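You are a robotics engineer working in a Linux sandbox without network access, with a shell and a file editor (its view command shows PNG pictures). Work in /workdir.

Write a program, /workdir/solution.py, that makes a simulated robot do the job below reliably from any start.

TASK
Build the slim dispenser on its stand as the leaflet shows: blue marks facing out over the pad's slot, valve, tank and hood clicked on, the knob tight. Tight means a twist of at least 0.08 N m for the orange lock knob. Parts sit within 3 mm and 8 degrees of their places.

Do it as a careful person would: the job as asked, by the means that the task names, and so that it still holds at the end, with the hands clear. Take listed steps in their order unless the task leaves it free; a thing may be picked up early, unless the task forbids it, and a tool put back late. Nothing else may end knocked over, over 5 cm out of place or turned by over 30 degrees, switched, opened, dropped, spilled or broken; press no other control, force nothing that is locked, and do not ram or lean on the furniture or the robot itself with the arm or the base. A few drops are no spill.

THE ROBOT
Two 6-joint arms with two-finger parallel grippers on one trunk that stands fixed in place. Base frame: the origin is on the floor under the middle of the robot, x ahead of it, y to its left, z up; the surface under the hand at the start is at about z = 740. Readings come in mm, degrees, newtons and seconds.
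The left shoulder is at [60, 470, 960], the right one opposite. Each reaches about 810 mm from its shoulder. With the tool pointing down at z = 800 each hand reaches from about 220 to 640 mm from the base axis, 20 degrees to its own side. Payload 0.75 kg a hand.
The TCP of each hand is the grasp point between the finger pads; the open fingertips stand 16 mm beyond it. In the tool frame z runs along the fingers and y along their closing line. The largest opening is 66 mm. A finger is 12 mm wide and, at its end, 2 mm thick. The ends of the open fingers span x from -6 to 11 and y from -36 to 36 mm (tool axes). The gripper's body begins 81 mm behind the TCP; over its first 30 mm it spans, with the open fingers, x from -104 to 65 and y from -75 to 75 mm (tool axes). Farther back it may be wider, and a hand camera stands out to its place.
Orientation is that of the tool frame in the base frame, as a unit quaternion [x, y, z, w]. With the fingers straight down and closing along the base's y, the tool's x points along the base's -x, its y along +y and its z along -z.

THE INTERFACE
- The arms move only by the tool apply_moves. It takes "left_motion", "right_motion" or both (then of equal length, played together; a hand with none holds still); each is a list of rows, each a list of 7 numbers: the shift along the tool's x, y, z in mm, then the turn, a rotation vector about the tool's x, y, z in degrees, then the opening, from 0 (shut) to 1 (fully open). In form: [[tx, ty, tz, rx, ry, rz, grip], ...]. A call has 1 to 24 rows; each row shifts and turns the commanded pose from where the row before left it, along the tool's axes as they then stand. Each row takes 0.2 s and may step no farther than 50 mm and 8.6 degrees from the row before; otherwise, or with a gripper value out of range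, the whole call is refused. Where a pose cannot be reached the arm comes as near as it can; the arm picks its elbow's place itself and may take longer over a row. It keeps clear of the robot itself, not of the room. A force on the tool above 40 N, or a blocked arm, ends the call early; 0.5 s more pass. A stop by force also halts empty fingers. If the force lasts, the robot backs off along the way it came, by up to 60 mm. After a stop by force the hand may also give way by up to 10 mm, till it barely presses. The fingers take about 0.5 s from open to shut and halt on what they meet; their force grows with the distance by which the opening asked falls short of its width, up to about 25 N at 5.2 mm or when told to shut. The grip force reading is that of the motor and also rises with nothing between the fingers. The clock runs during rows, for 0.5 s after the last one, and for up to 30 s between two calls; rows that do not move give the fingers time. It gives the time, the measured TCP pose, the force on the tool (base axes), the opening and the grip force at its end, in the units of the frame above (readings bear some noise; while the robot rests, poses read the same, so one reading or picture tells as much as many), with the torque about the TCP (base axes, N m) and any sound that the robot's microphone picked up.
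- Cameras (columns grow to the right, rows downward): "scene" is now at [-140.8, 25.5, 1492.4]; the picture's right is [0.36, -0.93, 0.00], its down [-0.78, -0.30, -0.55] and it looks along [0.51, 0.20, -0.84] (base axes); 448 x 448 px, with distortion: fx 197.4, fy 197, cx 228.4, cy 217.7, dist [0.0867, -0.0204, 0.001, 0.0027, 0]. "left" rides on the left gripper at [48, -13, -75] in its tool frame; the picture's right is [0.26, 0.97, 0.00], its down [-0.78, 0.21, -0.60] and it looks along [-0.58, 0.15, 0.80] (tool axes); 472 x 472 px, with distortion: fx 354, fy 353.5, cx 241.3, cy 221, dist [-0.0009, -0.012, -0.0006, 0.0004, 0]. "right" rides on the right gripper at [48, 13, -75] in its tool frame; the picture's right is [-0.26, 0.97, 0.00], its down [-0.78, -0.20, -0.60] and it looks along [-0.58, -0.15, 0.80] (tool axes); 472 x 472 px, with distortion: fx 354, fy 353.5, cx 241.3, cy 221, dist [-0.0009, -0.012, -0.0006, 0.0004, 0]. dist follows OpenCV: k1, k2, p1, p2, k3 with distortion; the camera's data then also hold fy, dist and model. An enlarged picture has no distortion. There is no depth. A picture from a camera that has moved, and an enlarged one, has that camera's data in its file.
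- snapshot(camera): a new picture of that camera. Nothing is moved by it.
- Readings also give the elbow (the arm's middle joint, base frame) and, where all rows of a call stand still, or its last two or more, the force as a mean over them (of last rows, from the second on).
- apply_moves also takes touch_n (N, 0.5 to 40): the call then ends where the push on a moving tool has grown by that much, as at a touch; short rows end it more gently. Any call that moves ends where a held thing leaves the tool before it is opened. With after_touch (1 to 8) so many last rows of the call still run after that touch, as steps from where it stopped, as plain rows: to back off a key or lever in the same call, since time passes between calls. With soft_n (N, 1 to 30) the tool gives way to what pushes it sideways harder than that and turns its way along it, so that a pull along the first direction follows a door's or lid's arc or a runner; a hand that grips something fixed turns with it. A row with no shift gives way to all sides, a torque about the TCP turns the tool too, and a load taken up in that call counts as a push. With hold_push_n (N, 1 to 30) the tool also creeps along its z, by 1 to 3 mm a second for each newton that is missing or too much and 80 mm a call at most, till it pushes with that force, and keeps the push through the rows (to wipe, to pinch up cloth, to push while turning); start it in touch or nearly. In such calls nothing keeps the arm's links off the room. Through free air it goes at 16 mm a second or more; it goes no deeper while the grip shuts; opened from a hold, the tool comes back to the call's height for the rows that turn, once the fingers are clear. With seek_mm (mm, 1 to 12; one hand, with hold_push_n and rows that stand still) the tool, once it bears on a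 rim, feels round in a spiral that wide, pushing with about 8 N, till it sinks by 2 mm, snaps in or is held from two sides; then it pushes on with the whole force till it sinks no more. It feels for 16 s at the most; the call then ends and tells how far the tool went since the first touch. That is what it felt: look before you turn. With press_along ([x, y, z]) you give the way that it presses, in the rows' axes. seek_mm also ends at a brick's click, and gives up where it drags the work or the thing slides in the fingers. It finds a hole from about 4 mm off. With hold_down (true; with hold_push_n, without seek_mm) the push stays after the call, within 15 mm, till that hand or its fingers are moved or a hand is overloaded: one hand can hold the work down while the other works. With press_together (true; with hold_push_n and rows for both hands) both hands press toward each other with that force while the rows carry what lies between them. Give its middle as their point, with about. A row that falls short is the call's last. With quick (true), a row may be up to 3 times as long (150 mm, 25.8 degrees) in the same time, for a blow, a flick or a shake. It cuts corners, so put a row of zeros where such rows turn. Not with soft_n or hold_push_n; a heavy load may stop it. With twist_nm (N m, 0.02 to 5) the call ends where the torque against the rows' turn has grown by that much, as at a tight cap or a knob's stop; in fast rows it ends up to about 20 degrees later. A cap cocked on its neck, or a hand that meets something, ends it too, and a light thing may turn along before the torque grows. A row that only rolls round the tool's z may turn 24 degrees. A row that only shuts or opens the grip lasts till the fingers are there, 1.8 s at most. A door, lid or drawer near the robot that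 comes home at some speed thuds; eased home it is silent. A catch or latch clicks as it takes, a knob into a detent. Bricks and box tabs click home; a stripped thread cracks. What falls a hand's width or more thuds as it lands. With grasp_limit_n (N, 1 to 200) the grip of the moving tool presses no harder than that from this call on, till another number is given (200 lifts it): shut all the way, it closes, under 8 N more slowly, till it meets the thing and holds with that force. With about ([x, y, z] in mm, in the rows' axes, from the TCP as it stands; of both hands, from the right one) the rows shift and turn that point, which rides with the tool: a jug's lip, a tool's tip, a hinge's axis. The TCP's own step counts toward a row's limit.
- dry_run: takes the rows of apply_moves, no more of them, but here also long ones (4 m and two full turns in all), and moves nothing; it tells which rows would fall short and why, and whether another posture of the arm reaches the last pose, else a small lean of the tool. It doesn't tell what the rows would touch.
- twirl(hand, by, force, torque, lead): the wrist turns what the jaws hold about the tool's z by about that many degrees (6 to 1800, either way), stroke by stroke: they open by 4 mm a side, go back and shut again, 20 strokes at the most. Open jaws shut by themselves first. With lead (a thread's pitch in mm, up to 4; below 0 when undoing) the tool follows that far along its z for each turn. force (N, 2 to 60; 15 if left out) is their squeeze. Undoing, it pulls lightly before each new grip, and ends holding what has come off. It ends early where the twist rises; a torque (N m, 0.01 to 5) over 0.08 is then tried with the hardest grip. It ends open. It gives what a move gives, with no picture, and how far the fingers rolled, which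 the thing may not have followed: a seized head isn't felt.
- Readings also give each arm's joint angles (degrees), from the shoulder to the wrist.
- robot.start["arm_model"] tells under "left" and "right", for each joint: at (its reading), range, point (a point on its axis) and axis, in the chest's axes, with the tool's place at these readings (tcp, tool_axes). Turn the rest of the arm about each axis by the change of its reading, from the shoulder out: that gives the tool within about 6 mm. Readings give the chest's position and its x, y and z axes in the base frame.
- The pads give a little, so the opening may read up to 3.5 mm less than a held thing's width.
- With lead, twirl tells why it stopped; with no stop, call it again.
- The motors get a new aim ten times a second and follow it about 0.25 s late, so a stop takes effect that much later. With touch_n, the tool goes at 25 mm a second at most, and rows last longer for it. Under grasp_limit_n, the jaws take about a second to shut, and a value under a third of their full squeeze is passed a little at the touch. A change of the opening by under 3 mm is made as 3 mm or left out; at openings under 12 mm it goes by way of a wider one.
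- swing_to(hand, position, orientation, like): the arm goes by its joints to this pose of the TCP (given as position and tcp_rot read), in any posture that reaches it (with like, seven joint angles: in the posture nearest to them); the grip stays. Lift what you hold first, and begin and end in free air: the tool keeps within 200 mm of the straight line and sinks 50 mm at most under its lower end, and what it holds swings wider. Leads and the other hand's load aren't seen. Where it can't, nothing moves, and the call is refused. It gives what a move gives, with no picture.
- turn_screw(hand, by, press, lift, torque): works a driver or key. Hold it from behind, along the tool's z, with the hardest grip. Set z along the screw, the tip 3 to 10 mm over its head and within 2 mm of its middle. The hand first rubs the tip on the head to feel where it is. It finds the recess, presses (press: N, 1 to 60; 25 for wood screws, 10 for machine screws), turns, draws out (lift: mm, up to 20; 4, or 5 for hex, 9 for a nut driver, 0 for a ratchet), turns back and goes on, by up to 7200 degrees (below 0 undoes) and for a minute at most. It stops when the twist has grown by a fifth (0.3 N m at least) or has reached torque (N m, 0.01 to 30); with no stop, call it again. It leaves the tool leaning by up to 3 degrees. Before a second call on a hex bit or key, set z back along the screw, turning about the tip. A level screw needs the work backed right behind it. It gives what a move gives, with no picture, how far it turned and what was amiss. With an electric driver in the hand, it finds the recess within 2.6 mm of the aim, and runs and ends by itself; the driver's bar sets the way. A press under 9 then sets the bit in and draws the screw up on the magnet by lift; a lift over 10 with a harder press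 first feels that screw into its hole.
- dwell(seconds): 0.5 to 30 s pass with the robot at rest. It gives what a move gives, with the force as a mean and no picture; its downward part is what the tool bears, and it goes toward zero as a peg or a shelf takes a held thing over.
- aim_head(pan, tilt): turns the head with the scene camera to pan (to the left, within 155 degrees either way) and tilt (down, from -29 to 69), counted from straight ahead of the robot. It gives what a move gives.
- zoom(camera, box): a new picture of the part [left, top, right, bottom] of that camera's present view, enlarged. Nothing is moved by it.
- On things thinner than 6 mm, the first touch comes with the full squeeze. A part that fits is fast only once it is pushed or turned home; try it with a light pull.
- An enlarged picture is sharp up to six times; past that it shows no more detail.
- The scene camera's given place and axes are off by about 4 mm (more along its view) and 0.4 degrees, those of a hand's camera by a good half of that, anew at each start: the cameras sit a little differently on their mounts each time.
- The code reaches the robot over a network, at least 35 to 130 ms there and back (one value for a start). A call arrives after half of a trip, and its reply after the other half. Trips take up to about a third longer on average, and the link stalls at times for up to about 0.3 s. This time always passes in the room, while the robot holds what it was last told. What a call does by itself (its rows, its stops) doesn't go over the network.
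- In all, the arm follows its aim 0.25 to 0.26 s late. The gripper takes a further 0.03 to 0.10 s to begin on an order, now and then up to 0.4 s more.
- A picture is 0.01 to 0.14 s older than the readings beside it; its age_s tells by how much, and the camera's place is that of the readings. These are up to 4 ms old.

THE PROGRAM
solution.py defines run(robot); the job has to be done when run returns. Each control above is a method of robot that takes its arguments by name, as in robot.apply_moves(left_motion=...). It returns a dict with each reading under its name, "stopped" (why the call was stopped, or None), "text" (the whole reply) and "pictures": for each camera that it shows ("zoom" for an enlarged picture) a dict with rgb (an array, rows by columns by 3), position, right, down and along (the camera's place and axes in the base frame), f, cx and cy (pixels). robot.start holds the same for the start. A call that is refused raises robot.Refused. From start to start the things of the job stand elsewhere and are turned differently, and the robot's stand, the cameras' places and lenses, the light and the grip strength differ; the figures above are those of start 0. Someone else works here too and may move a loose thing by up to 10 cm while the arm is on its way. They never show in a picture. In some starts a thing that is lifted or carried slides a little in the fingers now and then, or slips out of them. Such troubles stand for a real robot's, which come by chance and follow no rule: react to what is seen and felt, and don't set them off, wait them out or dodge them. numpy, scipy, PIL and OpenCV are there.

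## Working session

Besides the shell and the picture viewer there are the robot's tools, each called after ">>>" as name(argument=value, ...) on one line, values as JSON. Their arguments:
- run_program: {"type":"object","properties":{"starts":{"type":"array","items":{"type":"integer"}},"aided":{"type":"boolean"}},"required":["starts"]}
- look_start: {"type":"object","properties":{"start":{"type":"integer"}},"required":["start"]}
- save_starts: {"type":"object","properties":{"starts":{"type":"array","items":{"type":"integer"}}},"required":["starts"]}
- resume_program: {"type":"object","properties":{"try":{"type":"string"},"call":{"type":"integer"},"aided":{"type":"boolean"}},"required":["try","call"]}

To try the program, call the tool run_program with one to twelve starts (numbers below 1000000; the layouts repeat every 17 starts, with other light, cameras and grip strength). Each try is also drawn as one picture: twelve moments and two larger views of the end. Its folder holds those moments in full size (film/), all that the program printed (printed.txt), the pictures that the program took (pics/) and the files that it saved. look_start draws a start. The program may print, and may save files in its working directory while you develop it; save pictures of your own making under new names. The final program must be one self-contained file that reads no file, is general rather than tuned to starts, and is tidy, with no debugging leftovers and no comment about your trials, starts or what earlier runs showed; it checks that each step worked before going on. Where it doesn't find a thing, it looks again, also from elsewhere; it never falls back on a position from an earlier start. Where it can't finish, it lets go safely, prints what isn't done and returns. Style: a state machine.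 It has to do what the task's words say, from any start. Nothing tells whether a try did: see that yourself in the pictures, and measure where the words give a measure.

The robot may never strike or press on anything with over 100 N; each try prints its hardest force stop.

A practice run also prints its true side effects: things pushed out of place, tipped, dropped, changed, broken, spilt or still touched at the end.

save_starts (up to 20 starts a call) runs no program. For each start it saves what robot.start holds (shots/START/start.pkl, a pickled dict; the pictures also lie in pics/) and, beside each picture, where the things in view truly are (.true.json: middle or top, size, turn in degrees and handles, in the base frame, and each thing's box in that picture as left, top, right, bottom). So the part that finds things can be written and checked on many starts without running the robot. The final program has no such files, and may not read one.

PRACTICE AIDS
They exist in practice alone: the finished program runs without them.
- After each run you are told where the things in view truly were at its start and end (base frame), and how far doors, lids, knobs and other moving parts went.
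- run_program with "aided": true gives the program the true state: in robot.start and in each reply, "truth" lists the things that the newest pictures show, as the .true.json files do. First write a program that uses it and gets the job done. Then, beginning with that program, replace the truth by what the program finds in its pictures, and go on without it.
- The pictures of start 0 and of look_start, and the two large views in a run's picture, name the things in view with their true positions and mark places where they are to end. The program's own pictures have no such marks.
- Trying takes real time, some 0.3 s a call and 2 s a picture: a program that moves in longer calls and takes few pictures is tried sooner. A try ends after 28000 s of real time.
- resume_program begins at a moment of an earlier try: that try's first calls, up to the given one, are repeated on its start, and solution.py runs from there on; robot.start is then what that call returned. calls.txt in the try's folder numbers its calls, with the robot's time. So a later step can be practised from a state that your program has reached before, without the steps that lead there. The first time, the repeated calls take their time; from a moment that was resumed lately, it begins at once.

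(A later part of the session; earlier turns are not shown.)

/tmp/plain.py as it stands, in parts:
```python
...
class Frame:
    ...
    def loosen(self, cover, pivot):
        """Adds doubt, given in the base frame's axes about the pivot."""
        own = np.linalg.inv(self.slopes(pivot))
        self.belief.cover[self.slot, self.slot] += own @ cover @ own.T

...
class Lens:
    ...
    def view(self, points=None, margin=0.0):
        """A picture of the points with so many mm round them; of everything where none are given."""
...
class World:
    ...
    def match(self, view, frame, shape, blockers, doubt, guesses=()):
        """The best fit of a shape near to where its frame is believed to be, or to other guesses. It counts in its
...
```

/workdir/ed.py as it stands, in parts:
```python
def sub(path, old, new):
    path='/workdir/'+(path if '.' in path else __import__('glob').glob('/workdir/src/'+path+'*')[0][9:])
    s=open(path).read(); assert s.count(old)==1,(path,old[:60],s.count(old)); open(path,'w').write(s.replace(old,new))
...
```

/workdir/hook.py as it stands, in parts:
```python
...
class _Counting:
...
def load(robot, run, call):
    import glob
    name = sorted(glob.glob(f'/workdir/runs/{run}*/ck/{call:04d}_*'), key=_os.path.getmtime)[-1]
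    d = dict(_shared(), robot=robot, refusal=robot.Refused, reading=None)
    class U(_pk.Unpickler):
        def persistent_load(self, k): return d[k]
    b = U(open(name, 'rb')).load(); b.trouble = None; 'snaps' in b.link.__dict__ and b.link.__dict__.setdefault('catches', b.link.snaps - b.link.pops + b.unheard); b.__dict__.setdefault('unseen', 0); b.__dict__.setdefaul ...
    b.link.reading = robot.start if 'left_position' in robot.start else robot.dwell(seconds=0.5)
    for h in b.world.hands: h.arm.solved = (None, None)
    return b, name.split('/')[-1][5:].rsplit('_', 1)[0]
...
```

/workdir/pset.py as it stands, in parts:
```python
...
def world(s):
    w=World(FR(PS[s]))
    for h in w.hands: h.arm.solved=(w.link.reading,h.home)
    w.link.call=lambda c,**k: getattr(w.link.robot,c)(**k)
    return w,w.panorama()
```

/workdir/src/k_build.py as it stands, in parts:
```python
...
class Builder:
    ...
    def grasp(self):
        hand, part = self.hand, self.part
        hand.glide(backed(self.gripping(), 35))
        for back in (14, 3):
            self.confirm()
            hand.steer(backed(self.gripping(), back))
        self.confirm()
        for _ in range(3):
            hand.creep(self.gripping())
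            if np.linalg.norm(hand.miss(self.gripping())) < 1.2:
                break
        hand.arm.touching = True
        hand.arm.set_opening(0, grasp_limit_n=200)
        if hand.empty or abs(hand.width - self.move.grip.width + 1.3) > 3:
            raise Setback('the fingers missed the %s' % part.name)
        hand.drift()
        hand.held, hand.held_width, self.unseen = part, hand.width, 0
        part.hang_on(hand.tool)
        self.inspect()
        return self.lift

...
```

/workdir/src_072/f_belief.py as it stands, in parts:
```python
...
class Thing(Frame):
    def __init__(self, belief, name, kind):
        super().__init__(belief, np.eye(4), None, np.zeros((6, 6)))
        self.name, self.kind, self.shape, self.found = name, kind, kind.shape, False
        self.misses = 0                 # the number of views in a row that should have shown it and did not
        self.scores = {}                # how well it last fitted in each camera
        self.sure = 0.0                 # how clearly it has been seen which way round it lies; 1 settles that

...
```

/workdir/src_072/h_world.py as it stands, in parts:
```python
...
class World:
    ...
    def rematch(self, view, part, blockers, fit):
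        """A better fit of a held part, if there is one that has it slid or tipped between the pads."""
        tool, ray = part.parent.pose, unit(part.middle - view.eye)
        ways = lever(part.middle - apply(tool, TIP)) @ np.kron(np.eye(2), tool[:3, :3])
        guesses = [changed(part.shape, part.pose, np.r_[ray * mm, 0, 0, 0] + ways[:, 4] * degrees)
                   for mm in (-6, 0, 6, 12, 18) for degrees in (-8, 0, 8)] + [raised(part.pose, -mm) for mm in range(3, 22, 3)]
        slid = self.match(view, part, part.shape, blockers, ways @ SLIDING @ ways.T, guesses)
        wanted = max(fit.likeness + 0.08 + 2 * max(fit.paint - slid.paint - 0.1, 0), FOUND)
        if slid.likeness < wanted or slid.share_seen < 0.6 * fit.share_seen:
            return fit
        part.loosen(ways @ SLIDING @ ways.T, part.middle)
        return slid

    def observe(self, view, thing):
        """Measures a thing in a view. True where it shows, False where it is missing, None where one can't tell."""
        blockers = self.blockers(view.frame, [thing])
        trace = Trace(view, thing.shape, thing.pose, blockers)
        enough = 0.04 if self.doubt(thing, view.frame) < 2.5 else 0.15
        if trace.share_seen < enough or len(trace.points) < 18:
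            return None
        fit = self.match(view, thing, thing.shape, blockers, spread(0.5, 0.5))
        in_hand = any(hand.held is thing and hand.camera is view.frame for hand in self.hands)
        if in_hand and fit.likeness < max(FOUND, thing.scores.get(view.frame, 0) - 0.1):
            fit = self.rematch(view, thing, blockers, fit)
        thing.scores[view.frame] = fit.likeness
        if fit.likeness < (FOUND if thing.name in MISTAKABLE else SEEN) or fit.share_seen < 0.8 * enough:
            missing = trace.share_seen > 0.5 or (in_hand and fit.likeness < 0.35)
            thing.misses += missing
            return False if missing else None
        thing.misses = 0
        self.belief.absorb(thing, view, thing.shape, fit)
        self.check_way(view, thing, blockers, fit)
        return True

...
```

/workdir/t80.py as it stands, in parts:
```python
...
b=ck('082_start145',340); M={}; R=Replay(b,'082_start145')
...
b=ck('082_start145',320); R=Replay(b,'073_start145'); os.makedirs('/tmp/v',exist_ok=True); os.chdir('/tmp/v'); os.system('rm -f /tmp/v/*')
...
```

```bash
cd /workdir && cat ed.py off.py | head -60; time python t80.py | grep -v "None stand\|True tank" | tail -60
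```

```text
def sub(path, old, new):
    path='/workdir/'+(path if '.' in path else __import__('glob').glob('/workdir/src/'+path+'*')[0][9:])
    s=open(path).read(); assert s.count(old)==1,(path,old[:60],s.count(old)); open(path,'w').write(s.replace(old,new))
def cut(path, start, end, new):
    """replaces from start up to (not including) end"""
    path='/workdir/'+(path if '.' in path else __import__('glob').glob('/workdir/src/'+path+'*')[0][9:])
    s=open(path).read(); assert s.count(start)==1,(path,start,s.count(start)); i=s.index(start); j=s.index(end,i+1) if end else len(s); open(path,'w').write(s[:i]+new+s[j:])
"""offline access to checkpoints: b = ck('037_start4', call)"""
import os,glob,sys
_src=''.join(open(f).read() for f in sorted(glob.glob('/workdir/src/*.py')))+open('/workdir/hook.py').read().replace("open('log.txt', 'w')","sys.stdout")
exec(compile(_src,'all','exec'))
class _R:
    Refused=RuntimeError
def ck(run, call):
    name=sorted(glob.glob(f'/workdir/runs/{run}*/ck/{call:04d}_*'),key=os.path.getmtime)[-1]
    r=_R(); r.start=_pk.load(open(name.replace('/ck/','/ck/r'),'rb')) if os.path.exists(name.replace('/ck/','/ck/r')) else None
    d=dict(_shared(),robot=r,refusal=r.Refused,reading=None)
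    class U(_pk.Unpickler):
        def persistent_load(self,k): return d[k]
    b=U(open(name,'rb')).load(); _B[0]=b; b.link.reading=r.start
    for h in b.world.hands: h.arm.solved=(b.link.reading, h.home) if r.start is None else (None,None)
    return b
import json
def pic(run,n):
    f=glob.glob(f'/workdir/runs/{run}*/pics/{n:03d}_*.png')[0]; d=json.load(open(f[:-3]+'json'))
    d['rgb']=np.array(_Image.open(f).convert('RGB')); return d
def pano(b,run,n): return View(joined([pic(run,k) for k in range(n,n+6)]),b.world.head.frame)
_Image.Image.save0=_Image.Image.save
def zpic(run,call):
    """the picture of the first zoom after that call"""
    d=glob.glob(f'/workdir/runs/{run}*')[0]
    k=sum('zoom' in l for l in open(d+'/calls.txt').read().split('\n')[:call])
    return pic(run,sorted(int(f.split('/')[-1].split('_')[0]) for f in glob.glob(d+'/pics/*_zoom.png'))[k])
def survey(run, call=None):
    """builder and panorama of the survey at that checkpoint (default: the last one)"""
    if call is None:
        call = max(int(f.split('/')[-1][:4]) for f in glob.glob(f'/workdir/runs/{run}/ck/[0-9]*_survey_*'))
    name = glob.glob(f'/workdir/runs/{run}/ck/{call:04d}_survey*')[0]
    r=_R(); r.start=_pk.load(open(name.replace('/ck/','/ck/r'),'rb'))
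    d=dict(_shared(),robot=r,refusal=r.Refused,reading=None)
    class U(_pk.Unpickler):
        def persistent_load(self,k): return d[k]
    b=U(open(name,'rb')).load(); _B[0]=b; b.link.reading=r.start; b.now=''
    for h in b.world.hands: h.arm.solved=(b.link.reading,h.home); h.blockers=lambda own: []
    rows=open(f'/workdir/runs/{run}/calls.txt').read().split('\n')
    first=next(i for i in range(call,len(rows)) if all('zoom' in l for l in rows[i:i+6]))
    k=sum('zoom' in l for l in rows[:first])
    zs=sorted(int(f.split('/')[-1].split('_')[0]) for f in glob.glob(f'/workdir/runs/{run}/pics/*_zoom.png'))
    return b, View(joined([pic(run,n) for n in zs[k:k+6]]),b.world.head.frame)
-- (377, 378)
      10 True strainer s=0.74 p=0.82 v=0.99 d=[-0.1 -0.1  0.  -0.2  0.1 -0.6]  seat[-2.1  2.  43. ] [  1.2   0.8 -92.9]
      11 True strainer s=0.64 p=1.00 v=0.91 d=[ 0.5  0.2  0.2  0.8 -0.4 -1.6]  seat[-2.1  2.3 43. ] [  1.4   0.9 -93.9]
=> [True, True] [ 3.1 42.8  1.5] [-0.  -0.2 -0.3  2.7  0.2  2.3]
-- (380, 381)
      12 True strainer s=0.74 p=0.81 v=0.99 d=[-0.1 -0.2  0.1 -0.2  0.1  0.4]  seat[-0.   1.1 38. ] [  1.    0.6 -94.3]
      13 True strainer s=0.59 p=1.00 v=0.92 d=[ 0.5  0.2 -0.2  0.6 -0.5  0.8]  seat[ 0.   1.4 37.9] [  1.2   0.6 -93.8]
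=> [True, True] [ 1.3 37.6  1.1] [-0.1 -0.2 -0.2  2.4  0.2  1.9]
-- (383, 384)
      14 True strainer s=0.74 p=0.81 v=0.99 d=[-0.1 -0.1  0.1 -0.2  0.1  0.2]  seat[ 1.   0.8 32.6] [  1.6   0.7 -93.6]
      15 True strainer s=0.61 p=1.00 v=0.92 d=[ 0.3  0.  -0.6  0.5 -0.3  0.8]  seat[ 1.1  1.1 32.6] [  1.7   0.7 -93.1]
=> [True, True] [ 1.3 32.3  1.7] [-0.1 -0.2 -0.1  2.   0.2  1.6]
-- 396
      16 True strainer s=0.74 p=0.75 v=0.99 d=[-0.2 -0.3  0.1 -0.2  0.2 -0.1]  seat[ 0.8  2.1 26.3] [  1.1   1.1 -92.9]
-- (397, 398)
      17 True strainer s=0.72 p=0.79 v=0.99 d=[-0.  -0.1 -0.  -0.   0.   0.2]  seat[ 0.8  2.2 26.2] [  1.1   1.1 -92.7]
      18 True strainer s=0.64 p=1.00 v=0.91 d=[ 0.7 -0.2 -0.   0.7 -0.4  0.8]  seat[ 1.   2.4 26.3] [  1.3   1.1 -92. ]
=> [True, True] [ 2.5 26.1  1.4] [-0.1 -0.2 -0.3  1.5  0.2  1.1]
-- (401, 402)
      19 True strainer s=0.73 p=0.82 v=0.99 d=[-0.1 -0.1  0.  -0.2  0.1 -0.3]  seat[ 0.2 -3.8 27.6] [  1.5   1.7 -92.2]
      20 True strainer s=0.63 p=1.00 v=0.92 d=[ 0.4 -0.4 -0.4  0.4 -0.3 -1. ]  seat[ 0.1 -3.8 27.5] [  1.6   1.8 -92.7]
=> [True, True] [ 4.  27.3  2. ] [-0.1 -0.3 -0.1  1.9  0.2  1.4]
-- (404, 405)
      21 True strainer s=0.74 p=0.81 v=0.99 d=[-0.1 -0.1  0.  -0.2  0.1  0.1]  seat[ 3.5 -3.2 31.3] [  0.3  -0.  -97.2]
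      22 True strainer s=0.62 p=1.00 v=0.90 d=[-0.1  0.6  0.3  0.5  0.2 -0. ]  seat[ 3.2 -2.9 31.5] [  0.2   0.1 -97.2]
=> [True, True] [ 4.3 31.2  0.2] [-0.1 -0.3 -0.1  1.8  0.2  1.4]
-- (407, 408)
      23 True strainer s=0.73 p=0.82 v=0.99 d=[-0.2 -0.2  0.1 -0.2  0.1  0. ]  seat[ 1.4 -0.6 32.5] [  0.1   0.3 -97.3]
      24 True strainer s=0.59 p=1.00 v=0.91 d=[-0.1  0.4  0.1  0.5  0.2 -0.1]  seat[ 1.5 -0.6 32.5] [  0.1   0.3 -97.3]
=> [True, True] [ 1.5 32.2  0.2] [-0.1 -0.3 -0.1  1.8  0.2  1.5]
-- 427
      SLID strainer 0.47 0.69 [ 6.2 15.  -6.  -8.9  5.1 -0.3]
      25 True strainer s=0.69 p=0.93 v=0.52 d=[  5.7  13.4  -6.8 -11.7   5.3  -0.5]  seat[ 5.3 12.4 -2.8] [-10.6  -4.3 -97.8]
-- (428, 429, 430)
      26 True strainer s=0.70 p=0.86 v=0.51 d=[-0.1 -0.   0.1  0.   0.  -0.1]  seat[ 5.  11.9 -2.9] [-10.5  -4.3 -98. ]
      27 False strainer s=0.15 p=0.35 v=0.78 d=[-0.4  0.1 -0.4 -0.  -0.1 -0.3]  seat[ 5.2 11.8 -2.7] [-10.5  -4.3 -98. ]
      28 False strainer s=0.38 p=0.91 v=0.72 d=[-7.3 -9.8  8.4  0.6 -1.9 -0.1]  seat[ 5.2 11.8 -2.7] [-10.5  -4.3 -98. ]
=> [True, False] [12.3 -3.4 10. ] [-4.6 -0.7 14.9  2.4 13.   2.7]
-- (433, 434, 435)
      29 True strainer s=0.52 p=0.94 v=1.00 d=[ 0.6 -1.2  0.2 -0.2 -0.2  0.6] (rematched)  seat[ 0.5  1.9 29.4] [ -9.4  -3.8 -94.8]
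      30 False strainer s=0.20 p=0.54 v=1.00 d=[-1.   0.  -1.  -0.1 -0.5 -0.4]  seat[ 0.3  1.8 29.5] [ -9.4  -3.8 -94.8]
      31 False strainer s=0.41 p=0.96 v=0.92 d=[ -6.6 -13.2   6.4   3.2  -1.1   0.2]  seat[ 0.3  1.7 29.5] [ -9.3  -3.8 -94.9]
=> [True, False] [ 1.5 28.7  9. ] [-4.4 -1.3 14.5  1.2 13.   1.3]
-- (437, 438, 439)
      32 True strainer s=0.50 p=0.92 v=1.00 d=[ 0.2 -0.9 -0.2 -0.1  0.1  0.3] (rematched)  seat[-5.3 22.8 50.8] [  7.5   6.8 -90.5]
      32 None tank  seat[0.2 0.4 0.8] [ 0.1  0.1 -0.2]
      33 False strainer s=0.37 p=0.90 v=0.96 d=[-8.2 -7.6  6.   0.4  0.1  0.1]  seat[-5.3 22.8 50.8] [  7.5   6.7 -90.5]
      34 False strainer s=0.38 p=0.88 v=0.96 d=[-8.2 -8.   5.7  1.  -0.3 -0. ]  seat[-5.3 22.8 50.8] [  7.5   6.7 -90.5]
=> [True, False] [23.3 50.   9. ] [-4.2 -1.5 14.3  0.6 13.   0.9]
-- (441, 442, 443)
      SLID strainer 0.52 0.6 [-0.5 -0.7 -2.  -5.   2.6  0. ]
      35 True strainer s=0.60 p=0.97 v=1.00 d=[-0.5 -1.3 -2.1 -5.1  2.5  0.1]  seat[ 0.6  4.5 35.5] [ -0.1   3.  -93.2]
      36 False strainer s=0.20 p=0.74 v=1.00 d=[-2.4 -3.1  1.6  0.8 -0.8  0.6]  seat[ 0.6  4.5 35.5] [ -0.1   3.  -93.2]
      37 False strainer s=0.36 p=0.76 v=0.95 d=[-10.5  -7.9   9.1  -0.3  -0.4  -0.1]  seat[ 0.6  4.4 35.5] [ -0.1   3.  -93.2]
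=> [True, False] [ 4.2 34.7  2.6] [-1.7 -1.5 13.9  0.3 18.6  1.5]
-- (446, 447, 448)
      38 True strainer s=0.59 p=0.97 v=1.00 d=[ 0.1  0.2 -0.1 -0.2  0.3  0.2]  seat[-3.2  3.  28.5] [  0.3   2.9 -94.6]
      39 False strainer s=0.18 p=0.51 v=1.00 d=[ 0.1  0.4 -0.6 -0.5  0.4  0.1]  seat[-3.2  3.  28.5] [  0.3   2.9 -94.6]
      40 False strainer s=0.29 p=0.82 v=0.97 d=[-8.7 -7.5 10.1  0.4 -1.3 -0.3]  seat[-3.2  3.  28.5] [  0.3   2.9 -94.6]
=> [True, False] [ 4.6 27.7  2.5] [-1.7 -1.5 14.   0.2 18.8  1.6]
real	0m24.206s
user	0m30.783s
sys	0m0.353s
```

```bash
cd /workdir && time python t81.py | grep -v "None stand" | tail -60; sed -n '/^runs/p' /dev/null; sed -n 785,835p runs/073_start145*/calls.txt | cut -c1-200
```

```text
      11 True stand s=0.91 p=1.00 v=0.07 d=[ 0.1  0.1 -0.   0.1 -0.1  0.3] 
      12 True tank s=0.61 p=1.00 v=0.62 d=[ 0.  -0.1 -0.  -0.  -0.1 -0. ]  seat[-0.3  0.4  0.3] [ 0.1  0.1 -0.2]
      12 True strainer s=0.55 p=0.95 v=0.93 d=[ 0.6  0.2 -0.5  0.3  0.   0. ]  seat[ 5.2  3.5 52. ] [ 1.1 -2.8 34.2]
=> [True, True] [ 6.  51.7  3.1] [-0.2  1.1  0.2  1.   0.  -0.8]
-- (774, 775)
      13 True strainer s=0.83 p=0.98 v=1.00 d=[-0.1 -0.   0.1 -0.1 -0.  -0. ]  seat[-0.6  0.3 30.4] [-0.4 -0.8 35.1]
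      13 True tank s=0.80 p=1.00 v=0.31 d=[ 0.  -0.  -0.6  0.1 -0.1 -0.2]  seat[-0.3  0.4  0.3] [ 0.1  0.1 -0.2]
      13 True stand s=0.91 p=1.00 v=0.07 d=[-0.3  0.2 -0.1  0.1 -0.   0.2] 
      14 True tank s=0.57 p=0.98 v=0.52 d=[ 0.1  0.1  0.1  0.1 -0.1  0.1]  seat[-0.3  0.4  0.3] [ 0.1  0.1 -0.2]
      14 True strainer s=0.64 p=0.97 v=0.91 d=[ 0.3 -0.2  0.9 -0.1 -0.1 -0.1]  seat[-0.3  0.3 31.4] [-0.5 -0.8 35.1]
=> [True, True] [ 0.4 31.2  1.1] [-0.1  1.1  0.1  0.9  0.  -0.8]
-- (777, 778)
      15 True strainer s=0.84 p=0.98 v=1.00 d=[-0.  -0.   0.1 -0.  -0.   0.1]  seat[-0.5  0.2 30. ] [-0.6 -0.7 35.1]
      15 True tank s=0.82 p=1.00 v=0.30 d=[-0.   0.1 -0.2  0.  -0.  -0.1]  seat[-0.3  0.4  0.3] [ 0.1  0.1 -0.2]
      15 True stand s=0.90 p=1.00 v=0.07 d=[-0.2  0.3 -0.1  0.1 -0.   0.2] 
      16 True tank s=0.58 p=0.96 v=0.52 d=[ 0.1  0.  -0.2  0.1 -0.2  0. ]  seat[-0.3  0.4  0.3] [ 0.1  0.1 -0.2]
      16 True strainer s=0.62 p=0.96 v=0.92 d=[ 0.4 -0.1  0.2 -0.1 -0.2 -0.2]  seat[-0.3  0.1 30.1] [-0.6 -0.8 35. ]
=> [True, True] [ 0.4 29.9  1.1] [-0.1  1.1  0.2  0.9  0.  -0.8]
-- 792
      17 True strainer s=0.86 p=0.99 v=0.84 d=[-0.1 -0.2  0.1 -0.5  0.  -0.4]  seat[7.1 1.  7.2] [-0.7 -3.8 33.3]
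-- (793, 794)
      18 None tank s=0.30 p=0.39 v=0.45 d=[-0.3  0.3 -0.1  0.2  0.   0.3]  seat[-0.3  0.4  0.3] [ 0.1  0.1 -0.2]
      18 True strainer s=0.88 p=0.98 v=0.84 d=[-0.1 -0.1  0.1 -0.2  0.   0. ]  seat[7.  0.9 7.2] [-0.8 -3.7 33.3]
      18 True stand s=0.91 p=1.00 v=0.06 d=[ 0.1 -0.3 -0.  -0.  -0.   0.1] 
      19 True tank s=0.46 p=0.95 v=0.47 d=[ 1.6 -0.5  0.1  0.2  1.3 -0.3]  seat[0.6 0.2 0.3] [ 0.2  0.5 -0.3]
      19 True strainer s=0.68 p=0.95 v=0.49 d=[-0.9 -0.4  0.5  1.  -0.5  0. ]  seat[6.3 1.1 7.8] [-0.3 -4.2 33.2]
=> [True, True] [4.7 7.5 4.6] [-0.   1.2 -0.3  0.5  0.  -0.7]
tool [461.2  35.6 947. ] [ 63.9  38.  -66.9]
-- 801
      20 True strainer s=0.89 p=0.98 v=0.84 d=[ 0.1 -0.  -0.2 -0.2  0.2 -0.9]  seat[ 8.7 -0.9 10.3] [-0.3 -9.5 28.7]
-- (802, 803)
      21 None tank s=0.34 p=0.46 v=0.39 d=[ 0.1  1.1 -0.2 -0.5 -0.2  0.5]  seat[0.6 0.2 0.3] [ 0.1  0.5 -0.3]
      21 True strainer s=0.90 p=0.98 v=0.84 d=[-0.   0.  -0.  -0.   0.1 -0. ]  seat[ 8.7 -0.9 10.3] [-0.4 -9.5 28.7]
      21 True stand s=0.75 p=1.00 v=0.10 d=[-0.4  0.1 -0.1  0.   0.1  0.1] 
      22 True tank s=0.59 p=0.95 v=0.48 d=[ 1.4 -0.1  0.9  0.9  1.8  0.5]  seat[1.  0.4 0.9] [ 0.5  1.2 -0.1]
      22 True strainer s=0.59 p=0.96 v=0.53 d=[-0.4 -0.1 -0.3  1.6 -0.7  0.3]  seat[ 8.6 -0.6 10.3] [  0.4 -10.1  28.8]
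=> [True, True] [ 4.7  9.5 11.1] [-0.1  1.   0.1  0.3  0.3  0.2]
tool [459.4  33.1 948.2] [ 72.2  35.7 -59.3]
-- 811
      23 True strainer s=0.88 p=0.98 v=0.86 d=[-0.8 -0.5 -0.3 -2.2  3.7 -0.2]  seat[ 6.2  2.3 12.7] [  0.6 -12.8  24.9]
-- (812, 813)
      24 True strainer s=0.88 p=0.98 v=0.86 d=[-0.1 -0.   0.  -0.1  0.2 -0.3]  seat[ 6.2  2.  13.2] [  0.5 -12.8  24.7]
      24 True tank s=0.50 p=0.50 v=0.35 d=[-0.7  1.1  0.1 -0.3 -0.2  0.3]  seat[0.9 0.8 1. ] [ 0.4  1.2 -0.1]
      24 True stand s=0.83 p=1.00 v=0.07 d=[-0.2 -0.1  0.3 -1.4  0.1  0. ] 
      25 True tank s=0.60 p=1.00 v=0.49 d=[-1.1  0.7  2.4 -0.7 -0.   0.2]  seat[0.2 0.4 2.1] [ 0.4  1.2 -0.1]
      25 True strainer s=0.71 p=0.92 v=0.54 d=[ 0.1  0.2 -1.   1.9  0.1  0.7]  seat[ 6.5  1.4 12.7] [  1.8 -13.1  24.8]
=> [True, True] [ 4.1 10.7 14.1] [-1.1  0.9 -0.3  0.8 -3.5  0.6]
tool [454.7  34.8 949.2] [ 80.3  34.  -48.9]
-- 820
      26 True strainer s=0.86 p=0.98 v=1.00 d=[-0.  -0.2  0.2 -0.5 -0.2 -0.7]  seat[11.7 -4.2 27.1] [  2.5 -21.8  18.9]
-- (821, 822, 823)
      27 False tank s=0.25 p=0.62 v=0.53 d=[ 1.  -0.7  0.4 -0.2 -0.   0.5]  seat[0.1 0.2 2.1] [ 0.4  1.2 -0.1]
      27 True strainer s=0.86 p=0.98 v=1.00 d=[-0.1 -0.   0.1  0.1  0.  -0.3]  seat[11.7 -4.2 27.2] [  2.6 -21.8  18.7]
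      27 True stand s=0.83 p=1.00 v=0.08 d=[-0.3 -0.4 -0.1 -0.1  0.1  0. ] 
      28 False tank s=0.12 p=1.00 v=0.52 d=[ 0.5  0.1 -1.  -0.3  0.3 -0.1]  seat[0.2 0.2 2.1] [ 0.4  1.2 -0.1]
      28 False strainer s=0.40 p=0.75 v=0.87 d=[-0.3 -0.2  0.4 -0.2  0.   0. ]  seat[11.9 -4.  27.2] [  2.6 -21.9  18.7]
      29 False tank s=0.17 p=1.00 v=0.52 d=[-0.6 -0.3  2.1  0.5 -0.2 -0. ]  seat[0.2 0.2 2.1] [ 0.4  1.2 -0.1]
      29 True strainer s=0.58 p=0.84 v=0.87 d=[ -1.9 -14.6  -1.8  -0.2   0.4  -0. ]  seat[ 10.  -17.7  25.6] [  2.5 -21.6  18.8]
=> [True, True] [18.3 23.7 22.6] [-0.9  1.1 -0.4 -0.1 -3.6  0.4]
tool [452.9  15.8 958.4] [ 88.9  29.2 -35.3]
785 804.9 s apply_moves
786 805.8 s apply_moves
787 806.8 s apply_moves
788 807.8 s apply_moves
789 808.8 s apply_moves
790 809.7 s apply_moves
791 811.1 s apply_moves
792 811.2 s zoom
793 811.5 s zoom
794 812.2 s zoom
795 814.0 s apply_moves
796 815.2 s apply_moves
797 816.2 s apply_moves
798 817.2 s apply_moves
799 818.2 s apply_moves
800 819.6 s apply_moves
801 819.6 s zoom
802 820.0 s zoom
803 820.8 s zoom
804 822.7 s apply_moves
805 823.6 s apply_moves
806 824.6 s apply_moves
807 825.6 s apply_moves
808 826.6 s apply_moves
809 827.6 s apply_moves
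810 828.9 s apply_moves
811 829.0 s zoom
812 829.4 s zoom
813 830.3 s zoom
814 832.3 s apply_moves
815 833.5 s apply_moves
816 834.4 s apply_moves
817 835.4 s apply_moves
818 836.4 s apply_moves
819 837.8 s apply_moves
820 838.0 s zoom
821 838.2 s zoom
822 839.2 s zoom
823 839.8 s zoom
824 841.7 s apply_moves
825 842.8 s apply_moves
826 842.9 s zoom
827 843.4 s zoom
828 844.0 s zoom
829 848.4 s apply_moves
830 848.5 s zoom
831 849.0 s zoom
832 854.6 s apply_moves
833 856.2 s apply_moves
834 856.3 s zoom
835 870.5 s apply_moves
real	0m14.977s
user	0m19.339s
sys	0m0.317s
```

```bash
cd /workdir && python t81.py | grep -a "^tool" | head -1; ls /tmp/v; cat mont.py | head -20; python mont.py /tmp/a.png 4 0 1.0 /tmp/v/v015.jpg /tmp/v/v016.jpg /tmp/v/v018.jpg /tmp/v/v019.jpg /tmp/v/v021.jpg /tmp/v/v022.jpg /tmp/v/v024.jpg /tmp/v/v025.jpg
```

```text
tool [-0.2  0.5 -0.8] grip [-11.1  -1.3  39.6] [ 0.7 -0.  -0.7]
v001.jpg
v002.jpg
v003.jpg
v004.jpg
v005.jpg
v006.jpg
v007.jpg
v008.jpg
v009.jpg
v010.jpg
v011.jpg
v012.jpg
v013.jpg
v014.jpg
v015.jpg
v016.jpg
v017.jpg
v018.jpg
v019.jpg
v020.jpg
v021.jpg
v022.jpg
v023.jpg
v024.jpg
v025.jpg
v026.jpg
v027.jpg
v028.jpg
v029.jpg
import sys
from PIL import Image
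def mont(files,out,cols=3,rot=0,scale=1):
    ims=[Image.open(f).convert('RGB').rotate(rot,expand=True) for f in files]
    ims=[i.resize((int(i.width*scale),int(i.height*scale)),Image.LANCZOS) for i in ims]
    w=max(i.width for i in ims);h=max(i.height for i in ims)
    W=Image.new('RGB',(w*min(cols,len(ims)),h*((len(ims)+cols-1)//cols)))
    for k,i in enumerate(ims): W.paste(i,((k%cols)*w,(k//cols)*h))
    W.save(out)
if __name__=='__main__':
    a=sys.argv[1:]
    mont(a[4:],a[0],int(a[1]),int(a[2]),float(a[3]))
```

View /tmp/a.png

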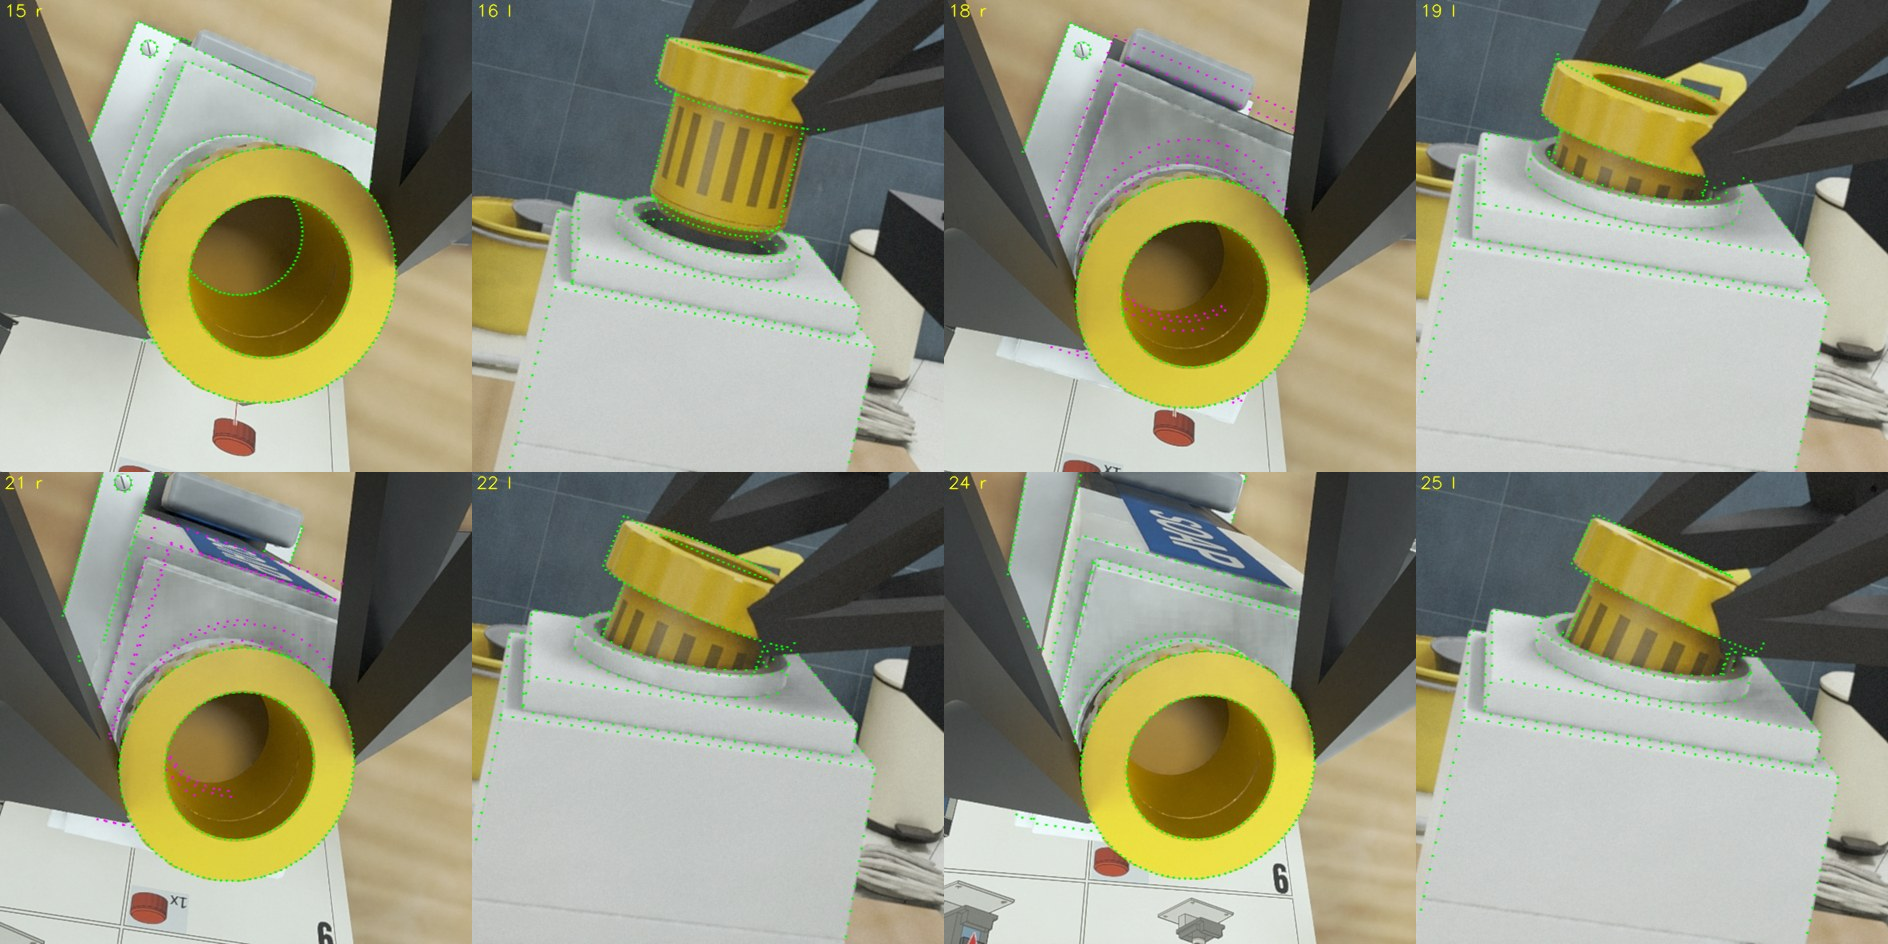

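```bash
cd /workdir && cp -r src src_082 && cat > e1.py <<'EOF'
from ed import *
sub('f', """        self.sure = 0.0                 # how""", """        self.holds = []                 # the places in the fingers that it seems to have slid from
        self.sure = 0.0                 # how""")
sub('h', '''        """A better fit of a held part, if there is one that has it slid or tipped between the pads."""''',
 '''        """A better fit of a held part, if there is one that has it slid or tipped between the pads, or back where it was."""''')
sub('h', """        slid = self.match(view, part, part.shape, blockers, ways @ SLIDING @ ways.T, guesses)
""", """        slid = self.match(view, part, part.shape, blockers, ways @ SLIDING @ ways.T, guesses + [tool @ T for T in part.holds])
""")
sub('h', """        part.loosen(ways @ SLIDING @ ways.T, part.middle)
        return slid""", """        part.holds = part.holds[:2] + [part.local]
        part.loosen(ways @ SLIDING @ ways.T, part.middle)
        return slid""")
sub('h', """        if in_hand and fit.likeness < max(FOUND, thing.scores.get(view.frame, 0) - 0.1):""",
 """        if in_hand and (thing.holds or fit.likeness < max(FOUND, thing.scores.get(view.frame, 0) - 0.1)):""")
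sub('k', """        hand.held, hand.held_width, self.unseen = part, hand.width, 0
""", """        hand.held, hand.held_width, part.holds, self.unseen = part, hand.width, [], 0
""")
sub('hook.py', "[t.__dict__.setdefault('scores', {}) for t in b.world.things.values()];", "[(t.__dict__.setdefault('scores', {}), t.__dict__.setdefault('holds', [])) for t in b.world.things.values()]; b.__dict__.setdefault('lowest', 30.0);")
sub('off.py', "b=U(open(name,'rb')).load(); _B[0]=b; b.link.reading=r.start\n", "b=U(open(name,'rb')).load(); _B[0]=b; b.link.reading=r.start; [t.__dict__.setdefault('holds', []) for t in b.world.things.values()]\n")
EOF
python e1.py && time python t80.py | grep -v "None stand\|True tank" | tail -32
```

```text
      24 True strainer s=0.59 p=1.00 v=0.91 d=[-0.1  0.4  0.1  0.5  0.2 -0.1]  seat[ 1.5 -0.6 32.5] [  0.1   0.3 -97.3]
=> [True, True] [ 1.5 32.2  0.2] [-0.1 -0.3 -0.1  1.8  0.2  1.5]
-- 427
      SLID strainer 0.47 0.69 [ 6.2 15.  -6.  -8.9  5.1 -0.3]
      25 True strainer s=0.69 p=0.93 v=0.52 d=[  5.7  13.4  -6.8 -11.7   5.3  -0.5]  seat[ 5.3 12.4 -2.8] [-10.6  -4.3 -97.8]
-- (428, 429, 430)
      26 True strainer s=0.70 p=0.86 v=0.51 d=[-0.1 -0.   0.1  0.   0.  -0.1] (rematched)  seat[ 5.  11.9 -2.9] [-10.5  -4.3 -98. ]
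      27 False strainer s=0.15 p=0.35 v=0.78 d=[-0.4  0.1 -0.4 -0.  -0.1 -0.3]  seat[ 5.2 11.8 -2.7] [-10.5  -4.3 -98. ]
      28 False strainer s=0.38 p=0.91 v=0.72 d=[-7.3 -9.8  8.4  0.6 -1.9 -0.1]  seat[ 5.2 11.8 -2.7] [-10.5  -4.3 -98. ]
=> [True, False] [12.3 -3.4 10. ] [-4.6 -0.7 14.9  2.4 13.   2.7]
-- (433, 434, 435)
      29 True strainer s=0.52 p=0.94 v=1.00 d=[ 0.6 -1.2  0.2 -0.2 -0.2  0.6] (rematched)  seat[ 0.5  1.9 29.4] [ -9.4  -3.8 -94.8]
      30 False strainer s=0.20 p=0.54 v=1.00 d=[-1.   0.  -1.  -0.1 -0.5 -0.4]  seat[ 0.3  1.8 29.5] [ -9.4  -3.8 -94.8]
      31 False strainer s=0.41 p=0.96 v=0.92 d=[ -6.6 -13.2   6.4   3.2  -1.1   0.2]  seat[ 0.3  1.7 29.5] [ -9.3  -3.8 -94.9]
=> [True, False] [ 1.5 28.7  9. ] [-4.4 -1.3 14.5  1.2 13.   1.3]
-- (437, 438, 439)
      32 True strainer s=0.50 p=0.92 v=1.00 d=[ 0.2 -0.9 -0.2 -0.1  0.1  0.3] (rematched)  seat[-5.3 22.8 50.8] [  7.5   6.8 -90.5]
      32 None tank  seat[0.2 0.4 0.8] [ 0.1  0.1 -0.2]
      33 False strainer s=0.37 p=0.90 v=0.96 d=[-8.2 -7.6  6.   0.4  0.1  0.1]  seat[-5.3 22.8 50.8] [  7.5   6.7 -90.5]
      34 False strainer s=0.38 p=0.88 v=0.96 d=[-8.2 -8.   5.7  1.  -0.3 -0. ]  seat[-5.3 22.8 50.8] [  7.5   6.7 -90.5]
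=> [True, False] [23.3 50.   9. ] [-4.2 -1.5 14.3  0.6 13.   0.9]
-- (441, 442, 443)
      SLID strainer 0.52 0.6 [-0.5 -0.7 -2.  -5.   2.6  0. ]
      35 True strainer s=0.60 p=0.97 v=1.00 d=[-0.5 -1.3 -2.1 -5.1  2.5  0.1]  seat[ 0.6  4.5 35.5] [ -0.1   3.  -93.2]
      36 False strainer s=0.20 p=0.74 v=1.00 d=[-2.4 -3.1  1.6  0.8 -0.8  0.6]  seat[ 0.6  4.5 35.5] [ -0.1   3.  -93.2]
      37 False strainer s=0.36 p=0.76 v=0.95 d=[-10.5  -7.9   9.1  -0.3  -0.4  -0.1]  seat[ 0.6  4.4 35.5] [ -0.1   3.  -93.2]
=> [True, False] [ 4.2 34.7  2.6] [-1.7 -1.5 13.9  0.3 18.6  1.5]
-- (446, 447, 448)
      38 True strainer s=0.59 p=0.97 v=1.00 d=[ 0.1  0.2 -0.1 -0.2  0.3  0.2] (rematched)  seat[-3.2  3.  28.5] [  0.3   2.9 -94.6]
      39 False strainer s=0.18 p=0.51 v=1.00 d=[ 0.1  0.4 -0.6 -0.5  0.4  0.1]  seat[-3.2  3.  28.5] [  0.3   2.9 -94.6]
      40 False strainer s=0.29 p=0.82 v=0.97 d=[-8.7 -7.5 10.1  0.4 -1.3 -0.3]  seat[-3.2  3.  28.5] [  0.3   2.9 -94.6]
=> [True, False] [ 4.6 27.7  2.5] [-1.7 -1.5 14.   0.2 18.8  1.6]
real	0m31.265s
user	0m37.456s
sys	0m0.379s
```

```bash
cd /workdir && python mont.py /tmp/a.png 4 0 1.0 /tmp/v/v023.jpg /tmp/v/v024.jpg /tmp/v/v025.jpg /tmp/v/v028.jpg /tmp/v/v029.jpg /tmp/v/v031.jpg /tmp/v/v038.jpg /tmp/v/v040.jpg
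```

```text
(no output)
```

View /tmp/a.png

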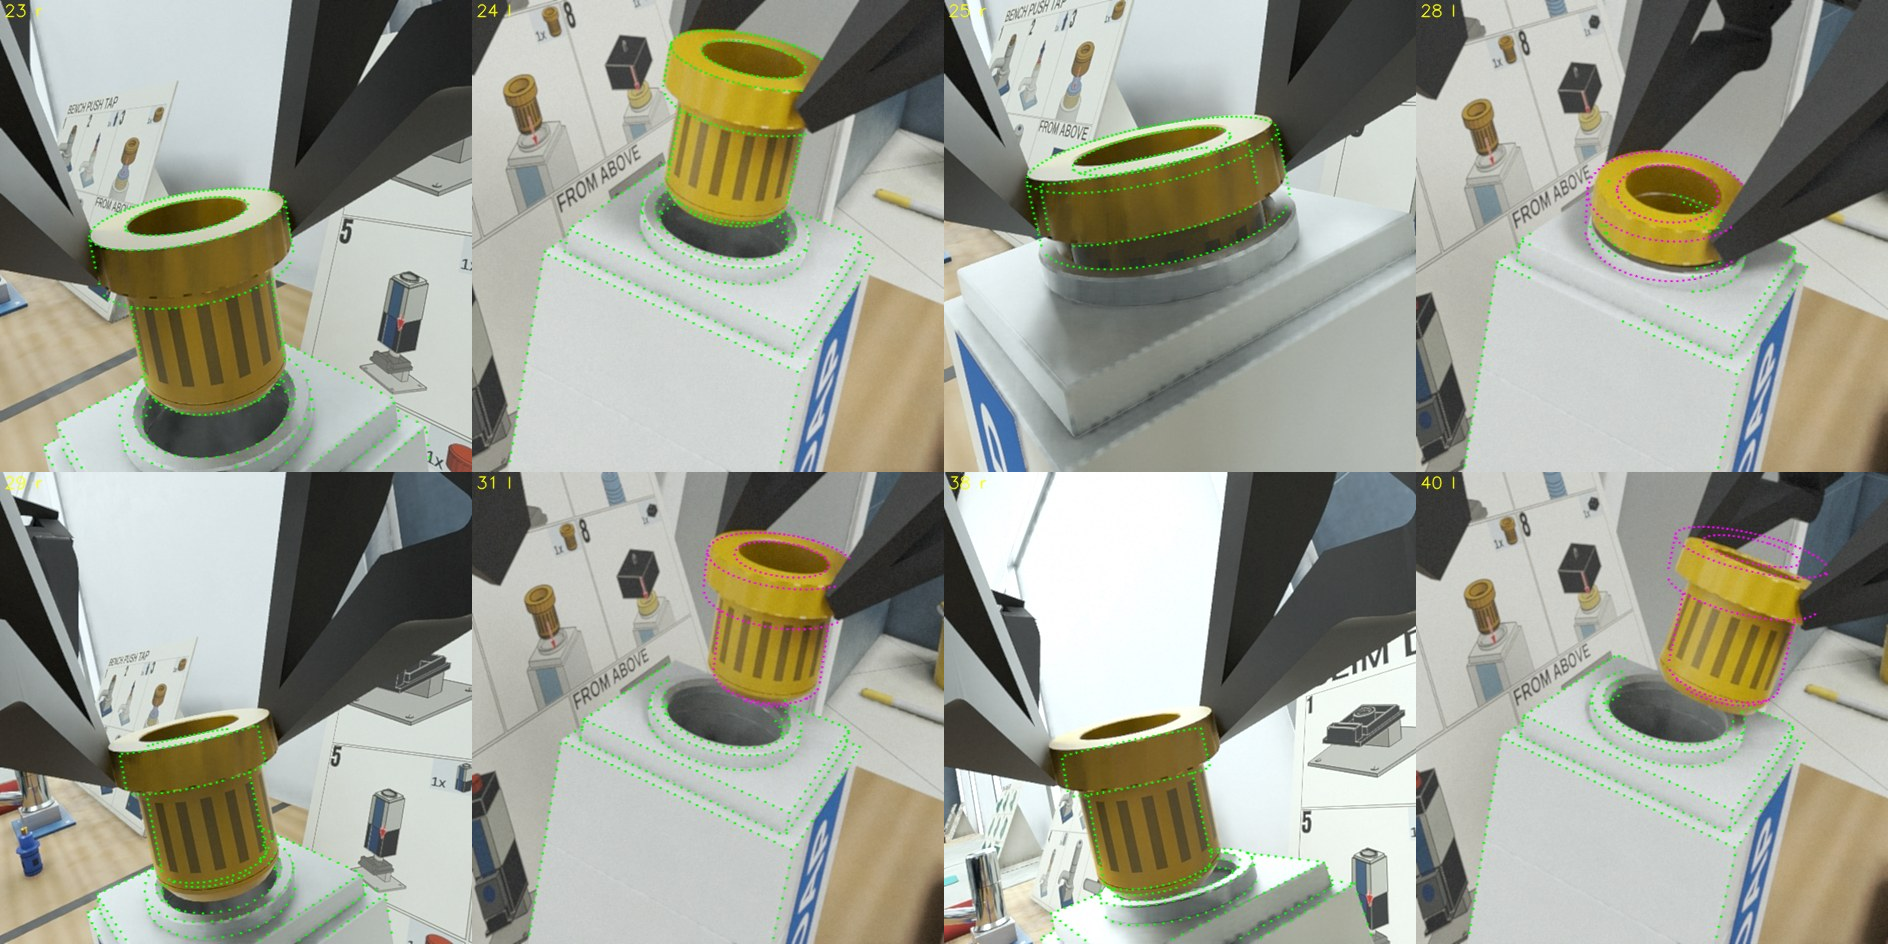

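```bash
cd /workdir && grep -n "TIP =\|surface" src/[a-e]*.py src/i_plan.py | head; grep -n "^HOLDS" -A12 src/*.py; grep -n "^class Kind" -A28 src/b_things.py; grep -n "^def finger_shape" -B2 -A16 src/b_things.py; grep -n "^def grips" -A45 src/i_plan.py
```

```text
src/a_geom.py:229:    def surface(self, spacing):
src/b_things.py:22:        self.surface = np.concatenate([solid.surface(8.0) for solid in solids])
src/b_things.py:137:TIP = np.array([2.9, 0.0, 16.3])        # between the fingertips, in the tool's frame
src/b_things.py:166:    points = np.concatenate([finger, finger * (1, -1, 1)] + [solid.surface(18.0) for solid in BODY])
src/i_plan.py:226:        points = apply(swing @ part.pose, part.kind.surface)
src/i_plan.py:254:        points = apply(T, part.kind.surface)
src/i_plan.py:11:HOLDS = dict(                           # the width between the fingers, and from where to where along the part's z
src/i_plan.py-12-    nozzle=(24, 29, 40), pump=(28, 13, 36), valve=(22, 8, 19), tank=(56, 112, 142), pad=(46, 38, 61),
src/i_plan.py-13-    strainer=(40.6, 26, 37), hood=(56, 4, 24), knob=(26.6, 0.5, 14))
src/i_plan.py-14-PASSING = dict(                         # how far above its seat a part clears all that it goes into or over
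src/i_plan.py-15-    nozzle=29, pump=8, valve=8, tank=66, pad=16, strainer=26, hood=20, knob=9)
src/i_plan.py-16-
src/i_plan.py-17-
src/i_plan.py-18-class Grip:
src/i_plan.py-19-    """The tool's pose in a part's frame. With leeway, the part may be let go that many mm over the table."""
src/i_plan.py-20-
src/i_plan.py-21-    def __init__(self, T, width, cost=0.0, play=PLAYS[0], leeway=0):
src/i_plan.py-22-        self.pose, self.width, self.cost, self.leeway, self.opening = T, width, cost, leeway, min(width + play, WIDEST)
src/i_plan.py-23-
8:class Kind:
9-    """What a thing looks like and the room it takes. `turns` lists the turns about z that leave it the same
10-    (None: all of them) and `tilts` the ways it can come to lie: the first `usual` ones are the likeliest. `steady`
11-    lists the ways to put it down, each as the tilt at rest and then those from which it tips into that one.
12-    `seat` is its place in the stand's frame. `heart` and `size` tell where and how large the patch of its main paint is."""
13-
14-    def __init__(self, skins, solids, turns=(0,), tilts=((0, 0),), usual=1, steady=(), main=None, seat=np.eye(4)):
15-        self.skins, self.shape, self.solids, self.turns, self.seat = skins, Shape(skins), solids, turns, seat
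16-        self.usual, self.main = usual, main or skins[0][1]
17-        faces = self.shape.paints == self.main
18-        self.heart = np.average(self.shape.middles[faces], axis=0, weights=self.shape.areas[faces])
19-        self.size = np.median(np.ptp(self.shape.quads[faces].reshape(-1, 3), axis=0))
20-        self.rests = [self.resting(tilt) for tilt in tilts]
21-        self.steady = [[self.resting(tilt) for tilt in way] for way in steady]
22-        self.surface = np.concatenate([solid.surface(8.0) for solid in solids])
23-
24-    def yaws(self, step):
25-        """The turns about its z that look different, so many degrees apart."""
26-        return range(0, 360 // len(self.turns) if self.turns else 1, step)
27-
28-    def resting(self, tilt):
29-        """Its pose over the point beneath its middle, when it lies on a level top with that tilt."""
30-        T = spin(x=tilt[0]) @ spin(y=tilt[1])
31-        return shift(*-apply(T, self.shape.middle)[:2], -apply(T, self.shape.points)[:, 2].min()) @ T
32-
33-
34-def dot(radius, z, paint, at=(0, 0)):
35-    return lathe([(radius, z + 0.05), (0, z + 0.05)], paint, at, 16)
36-
148-
149-@lru_cache(16)
150:def finger_shape(width):
151-    """Both fingers with their cut-outs; only the edges near the tips are fit for measuring."""
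152-    rings = np.array([finger_ring(width, back) for back in (90, 64, 55, 42, 0, 0)])
153-    rings[-1] += 0.999 * (rings[-1].mean(0) - rings[-1])
154-    notch = np.array([(x, width / 2 - 0.13 + 0.102 * back, TIP[2] - back) for x, back in ((5.6, 37.7), (1.75, 17.7), (-5.4, 37.7))])
155-    notch = np.array([notch, notch + 0.999 * (notch.mean(0) - notch)])
156-    shape = Shape([(skin, 'dark') for one in (rings, notch) for skin in (one, (one * (1, -1, 1))[:, ::-1])])
157-    shape.usable &= shape.ends[:, :, 2].max(1) > -10
158-    return shape
159-
160-
161-@lru_cache(16)
162-def gripper_points(width):
163-    """Points all over the gripper, with the room that each of them needs."""
164-    rings = np.array([finger_ring(width, back) for back in (0, 4, 9, 15, 22, 30, 38, 46, 55, 64, 76)])
165-    finger = np.r_[rings, (rings + np.roll(rings, 1, axis=1)) / 2].reshape(-1, 3)
166-    points = np.concatenate([finger, finger * (1, -1, 1)] + [solid.surface(18.0) for solid in BODY])
26:def grips(name):
27-    """The grips on a part, leaving out those that its symmetry repeats. The tank is as broad as the jaws open, so
28-    lying flat it is taken by the step under its neck or by the wall at its open end. Where the hood's sides are out
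29-    of reach, its stud will do, and a pad that stands on its edge is taken by its faces."""
30-    kind, (width, low, high) = PARTS[name], HOLDS[name]
31-    found = []
32-    for lean in (0, 180, *np.outer(LEANS + SPARE_LEANS * (kind is not TANK), (1, -1)).flat):
33-        sine, cosine = np.sin(np.radians(lean)), np.cos(np.radians(lean))
34-        z = (low + high) / 2 - max((high - low) / 2 - 1.3 - 5 * abs(sine), 0) * np.clip(2 * cosine, -1, 1)
35-        found.append(Grip(leaning((2 * sine, 0, z), 0, lean), width, float(abs(lean) in SPARE_LEANS)))
36-        if kind is TANK and abs(lean) <= 70:
37-            found.append(Grip(leaning((0, -8 * sine, 143 + abs(lean) / 12), 90, lean), 59, 1.0))
38-        if kind is TANK and abs(lean) >= 125:
39-            found += [Grip(leaning((x, 16 * sine, 14 * cosine ** 2 + 2), 90, lean), 3, 1.0) for x in (-31.5, 31.5)]
40-        if kind is PAD and 45 <= abs(lean) <= 135:
41-            found.append(Grip(leaning((0, -8 * sine, 40), 90, lean), 13.8, 1.0))
42-        if kind is HOOD and abs(lean) >= 110:
43-            found.append(Grip(leaning((2 * sine, 0, 11), 0, lean), width, 2.0))
44-        if kind is HOOD and lean in (25, 35, 45, 55):
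45-            found += [Grip(spin(z=a) @ leaning((4 * sine, 0, 25.3 + 5 * sine), 0, lean), 6, 5.0) for a in range(0, 180, 20)]
46-    if kind is TANK:
47-        found += [Grip(leaning((0, -15 * np.sign(lean), 143 + abs(lean) / 12), 90, lean), 59, 2.0)
48-                  for lean in np.outer((45, 55, 70, 79), (1, -1)).flat]
49-    if kind.turns == (0,):
50-        found += [Grip(spin(z=180) @ grip.pose, grip.width, grip.cost) for grip in found]
51-    return [grip for grip in found if min(
52-        solid.distance(np.eye(4), apply(grip.pose, gripper_points(grip.opening)[0])).min() for solid in kind.solids) > 0.3]
53-
54-
55-def alike(kind, T, rolls=(0,)):
56-    """The poses that look the same as T, as far as they can be gripped."""
57-    turns = kind.turns or heading(-T[2]) + (np.arange(0, 360, 15) if abs(T[2, 2]) > 0.95 else np.add.outer((0, 180), rolls).ravel())
58-    return np.array([T @ spin(z=a) for a in turns])
59-
60-
61-def rise(world, part):
62-    """How far a part is lifted before it may go sideways."""
63-    off_seat = part.middle - apply(world.stand.pose @ part.kind.seat, part.shape.middle)
64-    return max(LIFT, PASSING[part.name] + 20 - off_seat[2]) if np.hypot(off_seat[0], off_seat[1]) < 20 else LIFT
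65-
66-
67-class Move:
68-    """A hand takes a part with a grip and brings it to a goal, which is its seat or a place on the table; or it
69-    shoves the part with its fingers shut, along a path that is given in the part's frame."""
70-
71-    def __init__(self, cost, part, hand, grip, goal=None, seats=False, path=()):
```

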